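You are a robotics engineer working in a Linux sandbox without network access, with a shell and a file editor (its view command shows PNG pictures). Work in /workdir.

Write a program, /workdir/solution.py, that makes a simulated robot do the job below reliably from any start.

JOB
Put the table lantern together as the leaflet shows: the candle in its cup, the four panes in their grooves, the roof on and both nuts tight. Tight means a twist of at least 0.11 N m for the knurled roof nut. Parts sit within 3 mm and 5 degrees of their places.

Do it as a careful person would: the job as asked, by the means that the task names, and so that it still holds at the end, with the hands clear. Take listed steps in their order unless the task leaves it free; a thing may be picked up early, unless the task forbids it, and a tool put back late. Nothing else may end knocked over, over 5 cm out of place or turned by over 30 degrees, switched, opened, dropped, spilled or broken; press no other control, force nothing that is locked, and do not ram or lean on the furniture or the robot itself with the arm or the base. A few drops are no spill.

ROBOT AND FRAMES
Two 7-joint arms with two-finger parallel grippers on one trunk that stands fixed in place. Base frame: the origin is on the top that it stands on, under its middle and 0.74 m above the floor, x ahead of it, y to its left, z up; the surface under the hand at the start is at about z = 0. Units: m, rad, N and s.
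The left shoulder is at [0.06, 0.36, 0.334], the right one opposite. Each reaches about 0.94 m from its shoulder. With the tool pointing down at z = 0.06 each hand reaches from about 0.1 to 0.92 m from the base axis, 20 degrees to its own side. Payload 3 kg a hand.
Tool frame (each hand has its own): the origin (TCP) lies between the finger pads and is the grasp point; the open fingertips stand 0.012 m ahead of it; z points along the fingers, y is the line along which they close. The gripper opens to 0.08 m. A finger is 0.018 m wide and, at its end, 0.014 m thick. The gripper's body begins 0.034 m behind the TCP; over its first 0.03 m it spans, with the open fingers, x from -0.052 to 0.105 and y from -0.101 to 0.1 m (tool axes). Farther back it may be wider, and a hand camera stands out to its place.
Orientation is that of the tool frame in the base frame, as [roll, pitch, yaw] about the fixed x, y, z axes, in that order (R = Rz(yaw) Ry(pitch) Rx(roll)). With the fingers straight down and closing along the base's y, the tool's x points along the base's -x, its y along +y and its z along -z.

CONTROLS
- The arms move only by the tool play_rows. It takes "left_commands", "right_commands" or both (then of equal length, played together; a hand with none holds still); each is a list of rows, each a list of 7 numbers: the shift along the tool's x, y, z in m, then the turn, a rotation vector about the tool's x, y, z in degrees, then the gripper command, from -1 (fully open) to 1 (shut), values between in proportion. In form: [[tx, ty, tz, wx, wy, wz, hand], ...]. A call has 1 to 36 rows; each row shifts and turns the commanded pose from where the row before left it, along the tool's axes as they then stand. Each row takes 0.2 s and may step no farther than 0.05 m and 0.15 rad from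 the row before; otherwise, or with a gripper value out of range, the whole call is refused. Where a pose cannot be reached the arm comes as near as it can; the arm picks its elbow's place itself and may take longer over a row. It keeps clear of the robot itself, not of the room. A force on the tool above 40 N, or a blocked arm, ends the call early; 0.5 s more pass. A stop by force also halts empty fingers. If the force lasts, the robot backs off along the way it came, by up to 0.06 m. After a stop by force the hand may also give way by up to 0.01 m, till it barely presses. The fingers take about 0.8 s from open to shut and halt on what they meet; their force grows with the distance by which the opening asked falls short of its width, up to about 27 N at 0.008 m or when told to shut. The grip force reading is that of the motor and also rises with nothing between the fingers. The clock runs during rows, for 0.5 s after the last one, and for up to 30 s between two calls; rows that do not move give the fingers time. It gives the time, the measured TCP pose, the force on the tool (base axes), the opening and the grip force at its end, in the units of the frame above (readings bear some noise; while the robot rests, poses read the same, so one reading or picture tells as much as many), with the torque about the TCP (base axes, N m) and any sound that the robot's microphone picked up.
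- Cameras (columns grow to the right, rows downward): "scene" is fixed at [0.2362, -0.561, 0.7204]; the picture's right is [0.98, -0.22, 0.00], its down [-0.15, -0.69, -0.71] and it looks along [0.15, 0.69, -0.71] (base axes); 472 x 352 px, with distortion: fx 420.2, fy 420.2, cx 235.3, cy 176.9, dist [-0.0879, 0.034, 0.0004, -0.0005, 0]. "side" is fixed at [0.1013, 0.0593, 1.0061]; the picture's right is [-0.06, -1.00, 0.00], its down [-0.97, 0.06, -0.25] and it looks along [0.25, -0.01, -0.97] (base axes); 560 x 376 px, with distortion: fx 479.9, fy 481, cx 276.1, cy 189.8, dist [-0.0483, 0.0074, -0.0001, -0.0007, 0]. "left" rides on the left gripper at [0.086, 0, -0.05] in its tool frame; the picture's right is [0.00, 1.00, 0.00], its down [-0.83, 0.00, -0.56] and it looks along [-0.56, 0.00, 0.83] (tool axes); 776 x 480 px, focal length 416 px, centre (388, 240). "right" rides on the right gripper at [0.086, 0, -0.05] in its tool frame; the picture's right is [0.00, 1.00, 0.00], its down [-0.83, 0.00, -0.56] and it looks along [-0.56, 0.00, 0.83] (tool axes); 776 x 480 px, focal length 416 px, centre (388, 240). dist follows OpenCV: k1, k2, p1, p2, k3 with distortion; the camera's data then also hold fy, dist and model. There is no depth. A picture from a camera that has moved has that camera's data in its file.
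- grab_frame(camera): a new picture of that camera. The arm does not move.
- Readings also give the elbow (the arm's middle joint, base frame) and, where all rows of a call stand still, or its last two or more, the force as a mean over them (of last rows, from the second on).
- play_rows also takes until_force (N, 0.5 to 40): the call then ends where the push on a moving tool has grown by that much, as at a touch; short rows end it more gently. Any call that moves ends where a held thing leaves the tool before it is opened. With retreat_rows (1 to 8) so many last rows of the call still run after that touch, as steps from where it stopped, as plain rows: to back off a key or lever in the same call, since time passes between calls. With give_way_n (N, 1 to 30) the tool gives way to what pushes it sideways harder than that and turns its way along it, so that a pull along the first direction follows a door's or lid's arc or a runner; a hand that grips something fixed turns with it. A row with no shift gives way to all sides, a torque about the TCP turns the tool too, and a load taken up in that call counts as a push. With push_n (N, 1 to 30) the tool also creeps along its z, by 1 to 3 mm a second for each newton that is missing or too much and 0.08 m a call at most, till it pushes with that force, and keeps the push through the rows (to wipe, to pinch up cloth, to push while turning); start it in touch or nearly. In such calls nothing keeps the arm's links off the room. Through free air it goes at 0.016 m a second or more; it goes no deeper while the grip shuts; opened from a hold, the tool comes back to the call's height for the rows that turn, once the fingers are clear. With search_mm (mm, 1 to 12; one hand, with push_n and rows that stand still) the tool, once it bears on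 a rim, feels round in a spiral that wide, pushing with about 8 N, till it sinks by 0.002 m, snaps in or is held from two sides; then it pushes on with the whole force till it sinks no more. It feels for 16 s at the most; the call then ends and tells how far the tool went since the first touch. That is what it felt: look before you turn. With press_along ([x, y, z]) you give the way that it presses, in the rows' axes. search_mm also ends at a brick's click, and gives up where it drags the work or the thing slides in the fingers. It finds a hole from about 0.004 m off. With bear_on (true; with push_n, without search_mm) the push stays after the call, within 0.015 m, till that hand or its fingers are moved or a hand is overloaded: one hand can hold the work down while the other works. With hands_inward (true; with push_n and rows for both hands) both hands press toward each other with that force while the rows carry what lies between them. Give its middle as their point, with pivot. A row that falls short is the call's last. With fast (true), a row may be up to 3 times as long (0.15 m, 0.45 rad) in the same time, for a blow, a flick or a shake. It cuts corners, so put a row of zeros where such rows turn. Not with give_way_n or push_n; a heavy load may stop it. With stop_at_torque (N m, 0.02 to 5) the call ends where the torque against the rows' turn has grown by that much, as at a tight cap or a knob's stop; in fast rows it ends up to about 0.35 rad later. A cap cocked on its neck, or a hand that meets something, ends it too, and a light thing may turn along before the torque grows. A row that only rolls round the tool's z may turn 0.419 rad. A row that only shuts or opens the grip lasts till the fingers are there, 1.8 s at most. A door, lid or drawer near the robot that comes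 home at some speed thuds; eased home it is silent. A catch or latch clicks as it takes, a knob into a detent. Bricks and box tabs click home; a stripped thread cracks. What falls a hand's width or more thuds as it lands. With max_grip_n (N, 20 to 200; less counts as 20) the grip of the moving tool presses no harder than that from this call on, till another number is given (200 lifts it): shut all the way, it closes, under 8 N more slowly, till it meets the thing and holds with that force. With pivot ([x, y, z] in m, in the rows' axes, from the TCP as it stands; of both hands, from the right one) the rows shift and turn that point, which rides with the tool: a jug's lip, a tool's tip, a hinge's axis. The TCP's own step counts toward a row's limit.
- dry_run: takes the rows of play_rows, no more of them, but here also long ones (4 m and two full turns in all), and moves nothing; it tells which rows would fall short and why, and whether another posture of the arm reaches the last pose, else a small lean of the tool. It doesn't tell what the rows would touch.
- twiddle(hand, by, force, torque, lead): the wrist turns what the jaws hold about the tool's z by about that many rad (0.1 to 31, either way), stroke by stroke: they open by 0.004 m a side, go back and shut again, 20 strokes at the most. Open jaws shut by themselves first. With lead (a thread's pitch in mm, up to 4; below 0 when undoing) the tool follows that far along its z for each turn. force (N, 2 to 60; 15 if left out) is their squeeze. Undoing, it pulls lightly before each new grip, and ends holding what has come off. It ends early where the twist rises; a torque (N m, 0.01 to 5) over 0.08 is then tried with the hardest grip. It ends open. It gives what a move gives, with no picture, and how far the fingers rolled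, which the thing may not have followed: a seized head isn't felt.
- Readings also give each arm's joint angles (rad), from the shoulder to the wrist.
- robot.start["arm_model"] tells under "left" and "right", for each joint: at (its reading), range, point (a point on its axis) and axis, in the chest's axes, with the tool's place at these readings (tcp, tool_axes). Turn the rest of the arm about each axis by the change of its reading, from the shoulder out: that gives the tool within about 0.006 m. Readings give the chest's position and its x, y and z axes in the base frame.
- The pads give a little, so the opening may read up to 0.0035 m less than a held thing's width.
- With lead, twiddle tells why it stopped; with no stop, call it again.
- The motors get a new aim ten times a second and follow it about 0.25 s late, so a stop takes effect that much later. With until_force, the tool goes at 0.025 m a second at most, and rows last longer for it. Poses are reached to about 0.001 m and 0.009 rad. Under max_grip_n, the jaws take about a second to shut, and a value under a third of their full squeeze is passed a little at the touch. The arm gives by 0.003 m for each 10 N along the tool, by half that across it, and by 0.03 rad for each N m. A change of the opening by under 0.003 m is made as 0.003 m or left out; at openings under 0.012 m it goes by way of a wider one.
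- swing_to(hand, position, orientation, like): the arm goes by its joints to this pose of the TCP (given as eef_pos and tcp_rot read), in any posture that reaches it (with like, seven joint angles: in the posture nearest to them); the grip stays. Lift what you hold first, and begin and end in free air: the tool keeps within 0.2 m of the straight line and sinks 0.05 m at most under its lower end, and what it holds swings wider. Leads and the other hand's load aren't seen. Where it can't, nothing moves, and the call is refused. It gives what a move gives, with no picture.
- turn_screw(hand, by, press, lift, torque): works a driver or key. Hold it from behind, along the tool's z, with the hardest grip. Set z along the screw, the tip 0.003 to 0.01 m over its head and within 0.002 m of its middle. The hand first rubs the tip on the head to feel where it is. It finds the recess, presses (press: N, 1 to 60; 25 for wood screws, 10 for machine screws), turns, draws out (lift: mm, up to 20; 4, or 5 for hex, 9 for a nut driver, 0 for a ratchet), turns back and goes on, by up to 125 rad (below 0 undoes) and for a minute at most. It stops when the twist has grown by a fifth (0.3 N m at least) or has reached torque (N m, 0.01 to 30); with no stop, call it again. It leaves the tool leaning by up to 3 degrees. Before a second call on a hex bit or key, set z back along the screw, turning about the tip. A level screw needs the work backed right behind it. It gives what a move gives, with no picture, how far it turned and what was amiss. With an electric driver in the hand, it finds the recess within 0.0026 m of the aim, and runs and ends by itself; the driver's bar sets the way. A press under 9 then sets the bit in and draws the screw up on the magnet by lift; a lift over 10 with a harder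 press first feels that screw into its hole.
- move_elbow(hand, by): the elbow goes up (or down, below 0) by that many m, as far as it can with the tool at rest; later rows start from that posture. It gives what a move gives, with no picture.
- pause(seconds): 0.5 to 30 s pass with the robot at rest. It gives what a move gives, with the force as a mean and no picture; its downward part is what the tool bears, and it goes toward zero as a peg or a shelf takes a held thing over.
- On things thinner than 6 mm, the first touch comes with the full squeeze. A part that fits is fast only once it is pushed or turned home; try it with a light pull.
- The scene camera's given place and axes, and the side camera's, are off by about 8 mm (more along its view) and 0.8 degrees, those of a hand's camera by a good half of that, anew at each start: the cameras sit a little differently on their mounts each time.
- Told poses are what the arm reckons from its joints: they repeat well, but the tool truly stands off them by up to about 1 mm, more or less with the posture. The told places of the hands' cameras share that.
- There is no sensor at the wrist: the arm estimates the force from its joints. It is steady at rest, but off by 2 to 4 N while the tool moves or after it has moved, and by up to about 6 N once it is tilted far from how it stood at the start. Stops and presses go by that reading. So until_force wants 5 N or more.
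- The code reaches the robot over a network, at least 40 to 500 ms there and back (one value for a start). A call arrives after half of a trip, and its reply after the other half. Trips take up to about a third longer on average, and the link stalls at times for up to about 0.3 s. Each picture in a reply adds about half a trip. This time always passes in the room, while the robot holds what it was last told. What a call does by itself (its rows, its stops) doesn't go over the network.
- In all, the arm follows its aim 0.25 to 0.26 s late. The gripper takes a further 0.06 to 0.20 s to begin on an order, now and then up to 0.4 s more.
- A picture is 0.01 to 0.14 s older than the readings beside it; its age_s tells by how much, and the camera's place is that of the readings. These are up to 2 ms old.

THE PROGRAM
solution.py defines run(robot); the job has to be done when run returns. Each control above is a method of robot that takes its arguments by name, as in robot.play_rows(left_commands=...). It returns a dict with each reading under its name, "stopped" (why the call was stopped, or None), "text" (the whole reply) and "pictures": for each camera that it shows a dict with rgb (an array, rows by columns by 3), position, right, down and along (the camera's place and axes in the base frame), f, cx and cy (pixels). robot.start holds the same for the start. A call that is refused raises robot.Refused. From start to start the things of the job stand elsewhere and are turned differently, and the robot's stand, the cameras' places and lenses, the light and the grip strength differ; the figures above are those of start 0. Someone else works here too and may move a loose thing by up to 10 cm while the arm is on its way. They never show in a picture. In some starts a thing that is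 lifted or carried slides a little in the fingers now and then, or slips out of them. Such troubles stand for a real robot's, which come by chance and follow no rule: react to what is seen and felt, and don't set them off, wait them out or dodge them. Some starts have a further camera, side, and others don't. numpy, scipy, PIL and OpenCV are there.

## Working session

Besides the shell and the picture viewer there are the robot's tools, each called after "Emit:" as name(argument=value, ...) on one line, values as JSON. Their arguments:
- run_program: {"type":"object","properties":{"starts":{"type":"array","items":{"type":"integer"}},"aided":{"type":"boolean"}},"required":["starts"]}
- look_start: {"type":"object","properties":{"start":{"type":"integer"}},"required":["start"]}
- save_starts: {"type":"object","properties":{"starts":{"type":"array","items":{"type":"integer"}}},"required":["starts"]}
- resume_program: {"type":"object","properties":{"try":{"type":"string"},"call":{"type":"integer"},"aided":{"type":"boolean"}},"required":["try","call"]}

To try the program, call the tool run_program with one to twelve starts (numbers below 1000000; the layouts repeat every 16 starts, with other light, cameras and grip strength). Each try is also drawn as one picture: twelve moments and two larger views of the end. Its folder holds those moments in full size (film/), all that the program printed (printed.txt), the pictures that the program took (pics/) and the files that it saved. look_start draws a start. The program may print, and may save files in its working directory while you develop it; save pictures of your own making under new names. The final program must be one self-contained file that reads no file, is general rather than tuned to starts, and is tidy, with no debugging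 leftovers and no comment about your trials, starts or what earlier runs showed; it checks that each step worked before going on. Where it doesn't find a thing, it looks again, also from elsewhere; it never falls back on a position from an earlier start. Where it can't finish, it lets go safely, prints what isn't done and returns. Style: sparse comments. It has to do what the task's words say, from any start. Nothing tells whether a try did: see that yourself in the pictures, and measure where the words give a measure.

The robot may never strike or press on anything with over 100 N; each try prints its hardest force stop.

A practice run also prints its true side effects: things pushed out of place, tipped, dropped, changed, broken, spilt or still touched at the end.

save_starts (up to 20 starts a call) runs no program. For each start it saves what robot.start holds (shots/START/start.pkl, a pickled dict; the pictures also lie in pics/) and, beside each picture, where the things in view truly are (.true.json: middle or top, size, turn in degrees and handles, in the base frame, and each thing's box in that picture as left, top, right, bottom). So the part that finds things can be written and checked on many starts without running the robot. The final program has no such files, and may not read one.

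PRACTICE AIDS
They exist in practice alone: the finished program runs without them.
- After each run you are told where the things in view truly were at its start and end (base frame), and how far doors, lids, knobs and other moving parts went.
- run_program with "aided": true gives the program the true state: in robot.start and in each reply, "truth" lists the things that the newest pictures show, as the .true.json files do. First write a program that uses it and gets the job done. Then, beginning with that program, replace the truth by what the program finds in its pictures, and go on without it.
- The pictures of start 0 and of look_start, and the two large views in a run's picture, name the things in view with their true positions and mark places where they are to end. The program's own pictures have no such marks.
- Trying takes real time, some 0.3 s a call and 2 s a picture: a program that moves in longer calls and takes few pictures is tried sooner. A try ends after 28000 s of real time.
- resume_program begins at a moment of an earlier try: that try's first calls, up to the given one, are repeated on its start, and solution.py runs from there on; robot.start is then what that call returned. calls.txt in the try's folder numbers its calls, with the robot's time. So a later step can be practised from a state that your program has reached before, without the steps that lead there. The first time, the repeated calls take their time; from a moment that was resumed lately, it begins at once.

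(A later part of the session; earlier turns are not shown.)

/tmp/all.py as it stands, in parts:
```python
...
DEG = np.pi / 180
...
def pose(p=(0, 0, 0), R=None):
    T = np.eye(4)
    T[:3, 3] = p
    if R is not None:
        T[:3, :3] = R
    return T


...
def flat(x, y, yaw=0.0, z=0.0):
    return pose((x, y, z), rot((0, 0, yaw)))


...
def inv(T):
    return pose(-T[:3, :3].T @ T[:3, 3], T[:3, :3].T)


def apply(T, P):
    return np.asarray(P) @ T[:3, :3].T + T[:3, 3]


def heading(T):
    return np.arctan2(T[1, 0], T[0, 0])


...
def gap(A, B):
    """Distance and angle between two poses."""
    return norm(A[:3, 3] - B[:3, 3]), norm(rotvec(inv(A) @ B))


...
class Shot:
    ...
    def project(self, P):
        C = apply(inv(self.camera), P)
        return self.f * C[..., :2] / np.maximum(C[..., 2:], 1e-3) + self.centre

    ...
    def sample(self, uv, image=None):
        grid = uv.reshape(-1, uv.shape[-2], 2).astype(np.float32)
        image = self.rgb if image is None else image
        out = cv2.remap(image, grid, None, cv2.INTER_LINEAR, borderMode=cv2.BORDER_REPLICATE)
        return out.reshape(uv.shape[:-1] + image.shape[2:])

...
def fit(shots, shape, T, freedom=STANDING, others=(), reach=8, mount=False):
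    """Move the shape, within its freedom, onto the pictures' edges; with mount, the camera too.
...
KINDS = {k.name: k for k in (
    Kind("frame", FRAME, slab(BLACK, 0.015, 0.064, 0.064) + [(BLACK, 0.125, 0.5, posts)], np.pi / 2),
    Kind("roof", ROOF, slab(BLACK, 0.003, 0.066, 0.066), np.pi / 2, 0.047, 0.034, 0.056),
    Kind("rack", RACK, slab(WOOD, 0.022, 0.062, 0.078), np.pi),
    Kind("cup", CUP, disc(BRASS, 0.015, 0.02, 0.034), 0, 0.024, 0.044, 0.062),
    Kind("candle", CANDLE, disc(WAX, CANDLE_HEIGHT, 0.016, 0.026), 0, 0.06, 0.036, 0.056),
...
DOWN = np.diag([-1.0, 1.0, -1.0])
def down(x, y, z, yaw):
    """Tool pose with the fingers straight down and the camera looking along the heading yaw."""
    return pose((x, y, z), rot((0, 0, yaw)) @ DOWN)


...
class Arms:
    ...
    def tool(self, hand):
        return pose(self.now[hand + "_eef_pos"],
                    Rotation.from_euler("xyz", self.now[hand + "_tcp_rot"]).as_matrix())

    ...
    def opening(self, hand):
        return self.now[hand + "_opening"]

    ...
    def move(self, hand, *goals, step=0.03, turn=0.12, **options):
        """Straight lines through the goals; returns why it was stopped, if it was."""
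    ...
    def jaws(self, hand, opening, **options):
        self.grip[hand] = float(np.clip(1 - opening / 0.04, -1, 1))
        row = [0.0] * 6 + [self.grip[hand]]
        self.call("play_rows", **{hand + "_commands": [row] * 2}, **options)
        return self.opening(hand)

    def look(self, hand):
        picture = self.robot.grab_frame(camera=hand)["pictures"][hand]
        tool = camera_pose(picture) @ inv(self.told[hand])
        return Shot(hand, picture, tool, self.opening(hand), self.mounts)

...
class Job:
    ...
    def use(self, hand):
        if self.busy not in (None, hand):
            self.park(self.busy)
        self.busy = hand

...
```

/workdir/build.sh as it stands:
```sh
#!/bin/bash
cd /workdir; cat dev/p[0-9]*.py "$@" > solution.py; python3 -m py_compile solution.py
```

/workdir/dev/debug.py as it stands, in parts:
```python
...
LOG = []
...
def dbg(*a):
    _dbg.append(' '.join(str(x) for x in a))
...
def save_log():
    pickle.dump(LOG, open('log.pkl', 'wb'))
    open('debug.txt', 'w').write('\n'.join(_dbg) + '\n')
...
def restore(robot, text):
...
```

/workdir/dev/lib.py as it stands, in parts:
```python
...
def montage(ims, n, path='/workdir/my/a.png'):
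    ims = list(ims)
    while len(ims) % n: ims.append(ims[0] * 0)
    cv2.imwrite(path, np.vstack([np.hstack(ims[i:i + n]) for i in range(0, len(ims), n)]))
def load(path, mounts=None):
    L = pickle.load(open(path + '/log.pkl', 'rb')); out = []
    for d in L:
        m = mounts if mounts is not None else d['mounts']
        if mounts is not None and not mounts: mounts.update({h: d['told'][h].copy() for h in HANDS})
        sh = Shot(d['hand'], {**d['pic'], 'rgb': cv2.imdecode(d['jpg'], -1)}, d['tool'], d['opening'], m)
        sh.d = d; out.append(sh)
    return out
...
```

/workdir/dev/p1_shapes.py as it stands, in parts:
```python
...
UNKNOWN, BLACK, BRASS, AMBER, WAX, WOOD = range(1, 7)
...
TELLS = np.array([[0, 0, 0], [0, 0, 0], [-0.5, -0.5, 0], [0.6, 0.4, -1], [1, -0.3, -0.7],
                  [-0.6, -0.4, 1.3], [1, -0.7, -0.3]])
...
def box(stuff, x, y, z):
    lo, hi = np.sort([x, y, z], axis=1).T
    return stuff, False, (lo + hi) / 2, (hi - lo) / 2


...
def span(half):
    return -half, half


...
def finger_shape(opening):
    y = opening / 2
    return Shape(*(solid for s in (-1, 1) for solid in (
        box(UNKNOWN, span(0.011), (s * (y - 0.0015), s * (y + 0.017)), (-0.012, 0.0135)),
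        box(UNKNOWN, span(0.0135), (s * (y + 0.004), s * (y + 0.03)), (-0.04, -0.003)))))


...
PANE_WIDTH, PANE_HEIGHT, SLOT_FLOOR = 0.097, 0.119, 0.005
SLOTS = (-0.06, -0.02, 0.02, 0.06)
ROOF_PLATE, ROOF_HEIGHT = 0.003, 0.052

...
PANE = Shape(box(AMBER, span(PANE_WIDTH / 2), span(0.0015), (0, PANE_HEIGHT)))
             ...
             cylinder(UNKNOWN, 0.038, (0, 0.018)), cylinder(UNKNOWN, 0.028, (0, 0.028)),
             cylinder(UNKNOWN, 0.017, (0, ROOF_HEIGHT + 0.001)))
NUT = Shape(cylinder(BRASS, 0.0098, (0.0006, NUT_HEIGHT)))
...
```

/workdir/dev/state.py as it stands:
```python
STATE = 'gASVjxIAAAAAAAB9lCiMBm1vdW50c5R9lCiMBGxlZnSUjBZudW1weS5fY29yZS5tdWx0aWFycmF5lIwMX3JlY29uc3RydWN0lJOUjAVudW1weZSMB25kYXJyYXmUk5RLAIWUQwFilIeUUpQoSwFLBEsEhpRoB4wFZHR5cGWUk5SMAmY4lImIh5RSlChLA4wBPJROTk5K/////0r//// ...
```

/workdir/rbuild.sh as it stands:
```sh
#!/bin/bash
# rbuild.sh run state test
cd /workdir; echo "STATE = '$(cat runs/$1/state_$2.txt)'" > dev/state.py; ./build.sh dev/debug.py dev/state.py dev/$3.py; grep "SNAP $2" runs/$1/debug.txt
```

Emit:
resume_program(try="018_start0", call=190, aided=true)

```text
start 0: the program ran to its end; ended at 390 s after 91 calls; force stops 0; side effects: glazed nut0 is still touched; picture: runs/019_start0/film.png
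truly, at the start (base frame, m): candle cup middle [0.334, 0.145, 0.013], turned -138.0 degrees; lantern candle middle [0.454, 0.104, 0.039], turned 139.0 degrees; amber pane middle [0.341, -0.192, 0.065], turned -88.0 degrees; amber pane middle [0.38, -0.19, 0.065], turned -88.0 degrees; amber pane middle [0.42, -0.188, 0.065], turned -88.0 degrees; amber pane middle [0.464, -0.186, 0.065], turned -88.0 degrees; lantern roof middle [0.329, 0.342, 0.029], turned -148.0 degrees; knurled roof nut middle [0.212, 0.108, 0.007], turned -120.0 degrees; knurled roof nut middle [0.351, 0.067, 0.007], turned 14.0 degrees; pane rack middle [0.402, -0.189, 0.013], turned -88.0 degrees; leaflet middle [0.631, 0.049, 0.133], turned -84.0 degrees; ashtray middle [0.687, 0.502, 0.018], turned -85.0 degrees; lantern frame middle [0.345, -0.032, 0.076], turned -85.0 degrees
truly, at the end (base frame, m): candle cup middle [0.334, 0.145, 0.013], turned -138.0 degrees; lantern candle middle [0.454, 0.104, 0.039], turned 139.0 degrees; amber pane middle [0.341, -0.192, 0.065], turned -88.0 degrees; amber pane middle [0.38, -0.19, 0.065], turned -88.0 degrees; amber pane middle [0.42, -0.188, 0.065], turned -88.0 degrees; amber pane middle [0.464, -0.186, 0.065], turned -88.0 degrees; lantern roof middle [0.344, -0.033, 0.167], turned -85.0 degrees; knurled roof nut middle [0.404, -0.082, 0.148], turned -39.0 degrees; knurled roof nut middle [0.351, 0.067, 0.007], turned 14.0 degrees; lantern frame middle [0.345, -0.033, 0.076], turned -85.0 degrees; pane rack middle [0.402, -0.189, 0.013], turned -88.0 degrees; leaflet middle [0.631, 0.049, 0.133], turned -84.0 degrees
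[([0.404, -0.082, 0.148], -32.0), ([0.345, -0.033, 0.076], -85.0)]
 | start -174.3 M0.09 o18.4 | + -177.3 M0.15 o18.4 | + 179.5 M0.23 o18.4 | + 176.6 M0.21 o18.4 | + 173.9 M0.21 o18.4 | [([0.404, -0.082, 0.148], -40.0), ([0.345, -0.033, 0.076], -85.0)]
 | + 170.7 M0.27 o18.6 | + 167.7 M0.45 o18.6 | + 164.9 M0.28 o18.8 | + 161.8 M0.27 o19.0 | [([0.404, -0.082, 0.148], -44.0), ([0.345, -0.033, 0.076], -85.0)]
 | + 158.6 M0.26 o19.2 | + 155.6 M0.24 o19.2 | + 152.7 M0.15 o19.2 | + 149.6 M0.16 o19.2 | [([0.404, -0.082, 0.148], -44.0), ([0.345, -0.033, 0.076], -85.0)]
 | + 146.4 M0.22 o19.0 | + 143.3 M0.08 o18.8 | + 140.7 M0.06 o18.6 | + 137.5 M0.16 o18.4 | [([0.404, -0.082, 0.148], -44.0), ([0.345, -0.033, 0.076], -85.0)]
 | open 137.5 M0.16 o28.5 | [([0.404, -0.082, 0.148], -44.0), ([0.345, -0.033, 0.076], -85.0)]
 | shut 137.4 M0.10 o18.4 | +10 127.9 M0.28 o18.8 | open 127.4 M0.20 o27.9 | [([0.404, -0.082, 0.148], -44.0), ([0.345, -0.033, 0.076], -85.0)]
 | shut 127.5 M0.28 o18.8 | +10 117.7 M0.20 o19.2 | open 117.7 M0.18 o28.1 | [([0.404, -0.082, 0.148], -44.0), ([0.345, -0.033, 0.076], -85.0)]
 | shut 117.7 M0.18 o19.2 | +10 107.4 M0.19 o18.8 | open 107.4 M0.26 o27.7 | [([0.404, -0.082, 0.148], -44.0), ([0.345, -0.033, 0.076], -85.0)]
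 | shut 107.3 M0.18 o18.8 | - 110.4 M0.15 o19.0 | - 113.4 M0.12 o19.2 | - 116.3 M0.21 o19.2 | - 119.5 M0.09 o19.2 | [([0.404, -0.082, 0.148], -44.0), ([0.345, -0.033, 0.076], -85.0)]
 | - 122.3 M0.16 o19.2 | - 125.4 M0.08 o19.0 | - 128.6 M0.14 o18.8 | - 131.6 M0.30 o18.6 | [([0.404, -0.082, 0.148], -44.0), ([0.345, -0.033, 0.076], -85.0)]
 | - 134.3 M0.22 o18.4 | - 137.4 M0.07 o18.4 | - 140.2 M0.12 o18.4 | - 143.3 M0.05 o18.4 | [([0.404, -0.082, 0.148], -39.0), ([0.345, -0.033, 0.076], -85.0)]
```

```bash
cd /workdir/dev && cat > t7.py <<'EOF'
def run(robot):
    J, X = restore(robot, STATE); A = J.arms
    hand, held, seat = X['hand'], X['held'], X['seat']
    A.robot.n = 190
    out = []
    M = lambda: A.now[hand + '_torque'][2]
    def truth():
        A.look(hand); return [t['yaw'] for t in LOG[-1]['truth'] if ('nut' in t['name'] and t['centre'][2] > 0.1)]
    def weigh(tag):
        m1, o = M(), A.opening(hand); A.jaws(hand, 0.028); m0 = M(); y = truth(); A.jaws(hand, 0); m2 = M()
        out.append(f"{tag} {heading(A.tool(hand) @ pose(R=DOWN)) / DEG:.1f} M{m1 - m0:.2f},{m2 - m0:.2f} o{o * 1000:.1f} {y}")
    spin = lambda T, a: T @ flat(0, 0, a * DEG)
    try:
        A.aim[hand] = G = A.tool(hand)
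        for k in range(11):
            A.move(hand, spin(A.aim[hand], 2), turn=0.01); weigh('+2')
        for turn, fast in ((0.03, False), (0.1, False), (0.4, False), (0.4, False), (0.44, True)):
            A.jaws(hand, 0.028); A.move(hand, G, turn=0.4); A.jaws(hand, 0)
            A.move(hand, spin(G, 50), turn=turn, **({'fast': True} if fast else {})); weigh(f'\n{turn}')
        for thr in (0.3, 0.4, 0.5, 0.6):
            res = []
            for k in range(3):
                A.jaws(hand, 0.028); A.move(hand, G, turn=0.4); A.jaws(hand, 0)
                st = A.move(hand, spin(G, 80), turn=0.1, stop_at_torque=thr); res.append(round(gap(A.tool(hand), G)[1] / DEG))
            out.append(f'\n{thr} {res} {truth()}')
    except Setback as e:
        dbg(e); print(e)
    finally:
        save_log(); print(' | '.join(out))
EOF
cd ..; ./rbuild.sh 015_start0 nut t7
```

```text
SNAP nut call 78
```

Emit:
resume_program(try="018_start0", call=190, aided=true)

```text
start 0: the program ran to its end; ended at 492 s after 131 calls; force stops 0; side effects: glazed nut0 is still touched; picture: runs/020_start0/film.png
truly, at the start (base frame, m): candle cup middle [0.334, 0.145, 0.013], turned -138.0 degrees; lantern candle middle [0.454, 0.104, 0.039], turned 139.0 degrees; amber pane middle [0.341, -0.192, 0.065], turned -88.0 degrees; amber pane middle [0.38, -0.19, 0.065], turned -88.0 degrees; amber pane middle [0.42, -0.188, 0.065], turned -88.0 degrees; amber pane middle [0.464, -0.186, 0.065], turned -88.0 degrees; lantern roof middle [0.329, 0.342, 0.029], turned -148.0 degrees; knurled roof nut middle [0.212, 0.108, 0.007], turned -120.0 degrees; knurled roof nut middle [0.351, 0.067, 0.007], turned 14.0 degrees; pane rack middle [0.402, -0.189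, 0.013], turned -88.0 degrees; leaflet middle [0.631, 0.049, 0.133], turned -84.0 degrees; ashtray middle [0.687, 0.502, 0.018], turned -85.0 degrees; lantern frame middle [0.345, -0.032, 0.076], turned -85.0 degrees
truly, at the end (base frame, m): candle cup middle [0.334, 0.145, 0.013], turned -138.0 degrees; lantern candle middle [0.454, 0.104, 0.039], turned 139.0 degrees; amber pane middle [0.341, -0.192, 0.065], turned -88.0 degrees; amber pane middle [0.38, -0.19, 0.065], turned -88.0 degrees; amber pane middle [0.42, -0.188, 0.065], turned -88.0 degrees; amber pane middle [0.464, -0.186, 0.065], turned -88.0 degrees; lantern roof middle [0.345, -0.033, 0.167], turned -85.0 degrees; knurled roof nut middle [0.404, -0.082, 0.148], turned -47.0 degrees; knurled roof nut middle [0.351, 0.067, 0.007], turned 14.0 degrees; lantern frame middle [0.345, -0.033, 0.076], turned -85.0 degrees; pane rack middle [0.402, -0.189, 0.013], turned -88.0 degrees; leaflet middle [0.631, 0.049, 0.133], turned -84.0 degrees
+2 -176.2 M0.03,0.01 o18.4 [-33.0] | +2 -178.6 M0.18,0.06 o18.4 [-35.0] | +2 179.3 M0.13,0.04 o18.4 [-36.0] | +2 177.8 M0.17,0.06 o18.4 [-37.0] | +2 175.3 M0.18,-0.05 o18.4 [-39.0] | +2 173.7 M0.15,-0.05 o18.4 [-40.0] | +2 171.4 M0.17,0.06 o18.4 [-42.0] | +2 169.6 M0.26,0.04 o18.6 [-43.0] | +2 167.6 M0.28,0.04 o18.6 [-43.0] | +2 165.4 M0.19,-0.01 o18.8 [-43.0] | +2 163.3 M0.23,0.04 o18.8 [-43.0] | 
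0.03 135.3 M0.13,0.01 o18.4 [-44.0] | 
0.1 135.6 M0.16,-0.04 o18.6 [-44.0] | 
0.4 135.5 M0.02,-0.03 o18.6 [-44.0] | 
0.4 135.4 M0.15,0.06 o18.6 [-44.0] | 
0.44 135.5 M0.02,0.01 o18.6 [-44.0] | 
0.3 [80, 63, 18] [-45.0] | 
0.4 [80, 80, 80] [-46.0] | 
0.5 [80, 80, 80] [-47.0] | 
0.6 [80, 80, 80] [-47.0]
```

```bash
cd /workdir/dev && python3 - <<'EOF'
s=open('p1_shapes.py').read()
s=s.replace('''        box(UNKNOWN, span(0.011), (s * (y - 0.0015), s * (y + 0.017)), (-0.012, 0.0135)),
        box(UNKNOWN, span(0.0135)''','''        box(BLACK, span(0.0105), (s * (y + 0.0004), s * (y + 0.017)), (-0.012, 0.0135)),
        box(UNKNOWN, span(0.0135)''').replace("ROOF_PLATE, ROOF_HEIGHT = 0.003, 0.052","ROOF_PLATE, ROOF_HEIGHT = 0.003, 0.057").replace("(0, ROOF_HEIGHT + 0.001)","(0, ROOF_HEIGHT)")
open('p1_shapes.py','w').write(s)
EOF
cat > v4.py <<'EOF'
from lib import *
import matplotlib; matplotlib.use('Agg'); import matplotlib.pyplot as plt
S=load('../runs/008_start0')
K=KINDS['pane']
H0=inv(down(0,0,K.height,0))
fig,ax=plt.subplots(4,3,figsize=(15,10)); ax=ax.ravel()
for a,i in zip(ax,(33,35,36,42,44,45,51,53,54,60,62,63)):
    s=S[i]
    T,sh=fit([s],PANE,s.tool@H0,freedom=(1e-6,0.002,1e-6,0.02,1e-6,0.02),reach=6)
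    w=-PANE_WIDTH/2
    P=np.vstack([np.linspace((w,0,-0.06),(w,0,PANE_HEIGHT),300),np.linspace((w,0,PANE_HEIGHT),(w+0.04,0,PANE_HEIGHT),100)])
    uv=s.project(apply(T,P)); rows=np.arange(10,420.)
    col=np.interp(rows,uv[:,1],uv[:,0])
    rgb=s.sample(np.stack([np.column_stack([col+k,rows]) for k in(-1.5,0,1.5)])).mean(0)
    for c,n in zip(rgb.T,'rgb'): a.plot(rows,c,n)
    a.plot(rows,rgb@TELLS[AMBER],'k')
    for p in ((w,0,0),(w,0,PANE_HEIGHT)): a.axvline(s.project(apply(T,p))[1],c='y')
    a.set_title(f'{i} {sh:.2f}')
plt.tight_layout(); plt.savefig('../my/a.png',dpi=90)
EOF
python3 v4.py
```

```text
Traceback (most recent call last):
  File "/workdir/dev/v4.py", line 2, in <module>
    import matplotlib; matplotlib.use('Agg'); import matplotlib.pyplot as plt
    ^^^^^^^^^^^^^^^^^
ModuleNotFoundError: No module named 'matplotlib'
```

View /workdir/my/a.png

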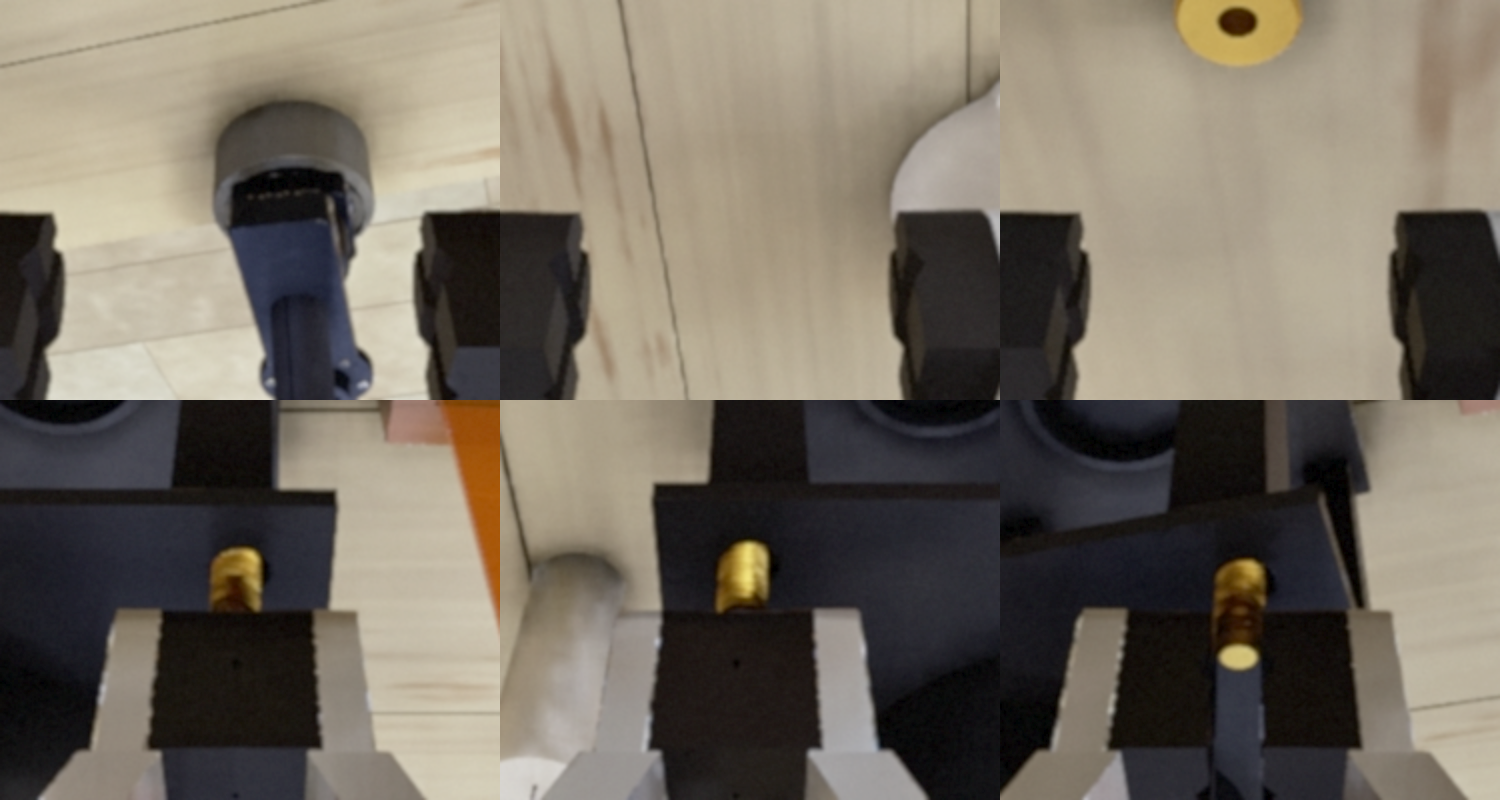

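```bash
cd /workdir/dev && cat >> lib.py <<'EOF'
def plot(x, curves, marks=(), title='', size=(420, 220), lim=(-0.2, 1.6)):
    im = np.full((size[1], size[0], 3), 255, np.uint8)
    X = lambda v: (np.asarray(v) - x[0]) / (x[-1] - x[0]) * size[0]; Y = lambda v: (lim[1] - np.asarray(v)) / (lim[1] - lim[0]) * size[1]
    for y in np.arange(0, lim[1], 0.5): cv2.line(im, (0, int(Y(y))), (size[0], int(Y(y))), (220, 220, 220))
    for m in marks: cv2.line(im, (int(X(m)), 0), (int(X(m)), size[1]), (0, 200, 200))
    for c, col in zip(curves, ((0, 0, 255), (0, 160, 0), (255, 0, 0), (0, 0, 0), (200, 0, 200))):
        cv2.polylines(im, [np.column_stack([X(x), Y(c)]).astype(np.int32)], False, col)
    cv2.putText(im, title, (5, 15), 0, 0.5, (0, 0, 0)); im[:, -1] = im[-1] = 0
    return im
EOF
python3 - <<'EOF'
s=open('v4.py').read()
s=s.replace("import matplotlib; matplotlib.use('Agg'); import matplotlib.pyplot as plt\n","").replace("fig,ax=plt.subplots(4,3,figsize=(15,10)); ax=ax.ravel()\nfor a,i in zip(ax,(33,35,36,42,44,45,51,53,54,60,62,63)):","ims=[]\nfor i in (33,35,36,42,44,45,51,53,54,60,62,63):")
s=s[:s.index("    for c,n in zip")]+"""    ims.append(plot(rows,[*rgb.T,rgb@TELLS[AMBER]],[s.project(apply(T,p))[1] for p in ((w,0,0),(w,0,PANE_HEIGHT))],f'{i} {sh:.2f}'))
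montage(ims,3)
"""
open('v4.py','w').write(s)
EOF
python3 v4.py && echo ok
```

```text
ok
```

View /workdir/my/a.png

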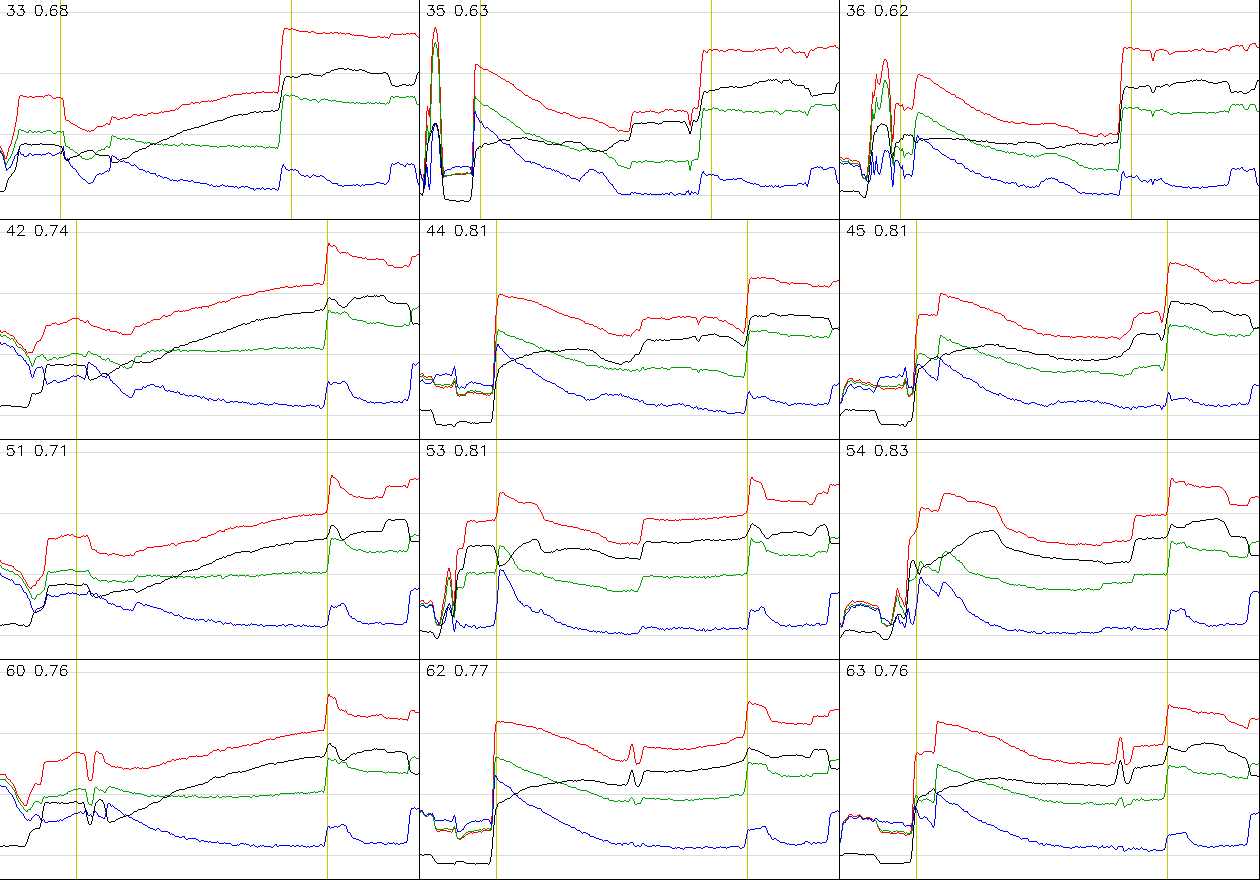

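```bash
cd /workdir && ls && ls dev && cat build.sh rbuild.sh show.sh && cat dev/p0_head.py dev/p1_shapes.py
```

```text
__pycache__
build.sh
dev
my
pics
rbuild.sh
runs
shots
show.sh
solution.py
start0
base.py
d2.py
d3.py
d4.py
debug.py
dims.py
lib.py
p0_head.py
p1_shapes.py
p2_vision.py
p4_arm.py
p5_plan.py
p6_job.py
p7_work.py
state.py
t1.py
t2.py
t3.py
t4.py
t5.py
t6.py
t7.py
v1.py
v2.py
v3.py
v4.py
v5.py
#!/bin/bash
cd /workdir; cat dev/p[0-9]*.py "$@" > solution.py; python3 -m py_compile solution.py
#!/bin/bash
# rbuild.sh run state test
cd /workdir; echo "STATE = '$(cat runs/$1/state_$2.txt)'" > dev/state.py; ./build.sh dev/debug.py dev/state.py dev/$3.py; grep "SNAP $2" runs/$1/debug.txt
#!/bin/bash
sed 's/ q \[[^]]*\]//; s/play_rows //; s/  */ /g; s/the commanded pose now lies.*//; s/np.float64//g' | grep -v '^ pic\|>> ."stopped in' | cut -c1-${1:-230}
"""Assemble the table lantern: cup, candle, four panes, roof, two nuts."""
import itertools
from dataclasses import dataclass
from functools import cached_property

import cv2
import numpy as np
from scipy import ndimage
from scipy.spatial.transform import Rotation

MM = 1e-3
DEG = np.pi / 180
HANDS = ("left", "right")


# ---------------------------------------------------------------- geometry

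def pose(p=(0, 0, 0), R=None):
    T = np.eye(4)
    T[:3, 3] = p
    if R is not None:
        T[:3, :3] = R
    return T


def rot(v):
    return Rotation.from_rotvec(v).as_matrix()


def rotvec(R):
    return Rotation.from_matrix(R[:3, :3]).as_rotvec()


def flat(x, y, yaw=0.0, z=0.0):
    return pose((x, y, z), rot((0, 0, yaw)))


def twist(d):
    return pose(d[:3], rot(d[3:]))


def inv(T):
    return pose(-T[:3, :3].T @ T[:3, 3], T[:3, :3].T)


def apply(T, P):
    return np.asarray(P) @ T[:3, :3].T + T[:3, 3]


def heading(T):
    return np.arctan2(T[1, 0], T[0, 0])


def wrap(a, period=2 * np.pi):
    return (a + period / 2) % period - period / 2


def norm(v):
    return np.linalg.norm(v, axis=-1)


def gap(A, B):
    """Distance and angle between two poses."""
    return norm(A[:3, 3] - B[:3, 3]), norm(rotvec(inv(A) @ B))


# ------------------------------------------------------------------ shapes

UNKNOWN, BLACK, BRASS, AMBER, WAX, WOOD = range(1, 7)
# Per material: the mix of balanced red, green and blue that is high on it, the level that
# this mix exceeds there, and the least step at its border.
TELLS = np.array([[0, 0, 0], [0, 0, 0], [-0.5, -0.5, 0], [0.6, 0.4, -1], [1, -0.3, -0.7],
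                  [-0.6, -0.4, 1.3], [1, -0.7, -0.3]])
LEVEL = np.array([0, 0, -0.55, 0.15, 0.15, 0.2, 0.08])
CONTRAST = np.array([0, 0, 0.1, 0.08, 0.06, 0.05, 0.04])


def box(stuff, x, y, z):
    lo, hi = np.sort([x, y, z], axis=1).T
    return stuff, False, (lo + hi) / 2, (hi - lo) / 2


def cylinder(stuff, radius, z, x=0.0, y=0.0):
    return stuff, True, (x, y, (z[0] + z[1]) / 2), (radius, radius, (z[1] - z[0]) / 2)


def span(half):
    return -half, half


class Shape:
    """Boxes and upright cylinders in a thing's own frame."""

    def __init__(self, *solids):
        self.stuff, self.round, self.centre, self.half = (np.array(a) for a in zip(*solids))

    def cast(self, eye, d):
        """Ray parameter at which each ray enters each solid."""
        o = (eye - self.centre) / self.half
        d = d[:, None] / self.half
        d[np.abs(d) < 1e-9] = 1e-9
        mid, reach = -o / d, 1 / np.abs(d)
        a = d[..., 0] ** 2 + d[..., 1] ** 2
        b = (o[:, 0] * d[..., 0] + o[:, 1] * d[..., 1]) / a
        disc = b * b - (o[:, 0] ** 2 + o[:, 1] ** 2 - 1) / a
        mid[:, self.round, :2] = -b[:, self.round, None]
        reach[:, self.round, :2] = (np.sign(disc) * np.sqrt(np.abs(disc)))[:, self.round, None]
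        enter, leave = (mid - reach).max(2), (mid + reach).min(2)
        return np.where((enter < leave) & (enter > 0), enter, np.inf)

    def edges(self, eye, step):
        """Points on all edges and contours: their solid, place within it and direction."""
        parts = []
        for i, (centre, half) in enumerate(zip(self.centre, self.half)):
            if self.round[i]:
                a = np.linspace(0, 2 * np.pi, max(16, int(9 * half[0] / step)), endpoint=False)
                c, s = np.cos(a), np.sin(a)
                parts += [(i, np.column_stack([c, s, z + 0 * a]), np.column_stack([-s, c, 0 * a]))
                          for z in (-1, 1)]
                e = eye[:2] - centre[:2]
                a = np.arctan2(e[1], e[0]) + np.arccos(min(1, half[0] / norm(e))) * np.array([1, -1])
                lines = [(2, (np.cos(t), np.sin(t))) for t in a]
            else:
                lines = itertools.product(range(3), itertools.product((-1, 1), repeat=2))
            for axis, corner in lines:
                n = int(np.ceil(2 * half[axis] / step))
                unit = np.insert(np.tile(np.array(corner, float), (n, 1)), axis,
                                 (np.arange(n) * 2 + 1) / n - 1, axis=1)
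                parts.append((i, unit, np.tile(np.eye(3)[axis], (n, 1))))
        return (np.concatenate([np.full(len(u), i) for i, u, _ in parts]),
                np.vstack([p[1] for p in parts]), np.vstack([p[2] for p in parts]))

    @cached_property
    def points(self):
        index, unit, _ = self.edges(np.ones(3), 0.006)
        return self.centre[index] + self.half[index] * unit


def finger_shape(opening):
    y = opening / 2
    return Shape(*(solid for s in (-1, 1) for solid in (
        box(BLACK, span(0.0105), (s * (y + 0.0004), s * (y + 0.017)), (-0.012, 0.0135)),
        box(UNKNOWN, span(0.0135), (s * (y + 0.004), s * (y + 0.03)), (-0.04, -0.003)))))


FLOOR, POST_TOP, STUD_TOP, STUD, GROOVE = 0.018, 0.1387, 0.152, 0.0542, 0.052
CUP_HEIGHT, CUP_FLOOR, CANDLE_HEIGHT, NUT_HEIGHT = 0.026, 0.0043, 0.078, 0.014
PANE_WIDTH, PANE_HEIGHT, SLOT_FLOOR = 0.097, 0.119, 0.005
SLOTS = (-0.06, -0.02, 0.02, 0.06)
ROOF_PLATE, ROOF_HEIGHT = 0.003, 0.057


def frame_solids():
    yield box(BLACK, span(0.064), span(0.064), (0, FLOOR))
    core, near, inner, outer = (49.9, 59.1), (45.3, 49.9), (45.3, 49.2), (54.6, 59.1)
    for sx, sy in itertools.product((-MM, MM), repeat=2):
        for x, y in ((core, core), (near, outer), (outer, near), (inner, inner)):
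            yield box(BLACK, np.multiply(x, sx), np.multiply(y, sy), (FLOOR, POST_TOP))
    for s in (-STUD, STUD):
        yield cylinder(BRASS, 0.00295, (POST_TOP, STUD_TOP - 0.0008), s, s)


FRAME = Shape(*frame_solids())
CUP = Shape(cylinder(BRASS, 0.0219, (0.0007, CUP_HEIGHT + 0.0004)))
CANDLE = Shape(cylinder(WAX, 0.018, (0, CANDLE_HEIGHT)))
PANE = Shape(box(AMBER, span(PANE_WIDTH / 2), span(0.0015), (0, PANE_HEIGHT)))
ROOF = Shape(box(BLACK, span(0.0661), span(0.0661), (0, ROOF_PLATE)),
             cylinder(UNKNOWN, 0.038, (0, 0.018)), cylinder(UNKNOWN, 0.028, (0, 0.028)),
             cylinder(UNKNOWN, 0.017, (0, ROOF_HEIGHT)))
NUT = Shape(cylinder(BRASS, 0.0098, (0.0006, NUT_HEIGHT)))
RACK = Shape(box(WOOD, span(0.062), span(0.078), (0, 0.025)),
             *(box(UNKNOWN, span(0.05), (y - 0.005, y + 0.005), (0, 0.125)) for y in SLOTS))
LEAFLET = Shape(*(box(UNKNOWN, span(0.21), (0.64 * z - 0.097, 0.097), (z, z + 0.0265))
                  for z in np.arange(10) * 0.0265))
MAST = Shape(cylinder(UNKNOWN, 0.053, (0, 0.05)), box(UNKNOWN, (-0.12, 0.05), span(0.024), (0, 0.105)),
             box(UNKNOWN, (-0.12, -0.02), span(0.024), (0, 0.6)))
ARM_BASES = Shape(*(solid for s in (-1, 1) for solid in (
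    box(UNKNOWN, (-0.1, 0.1), (0.255 * s, 0.45 * s), (0, 0.08)),
    cylinder(UNKNOWN, 0.085, (0, 0.42), 0.06, 0.36 * s))))
ROBOT = [(MAST, np.eye(4)), (ARM_BASES, np.eye(4))]
```

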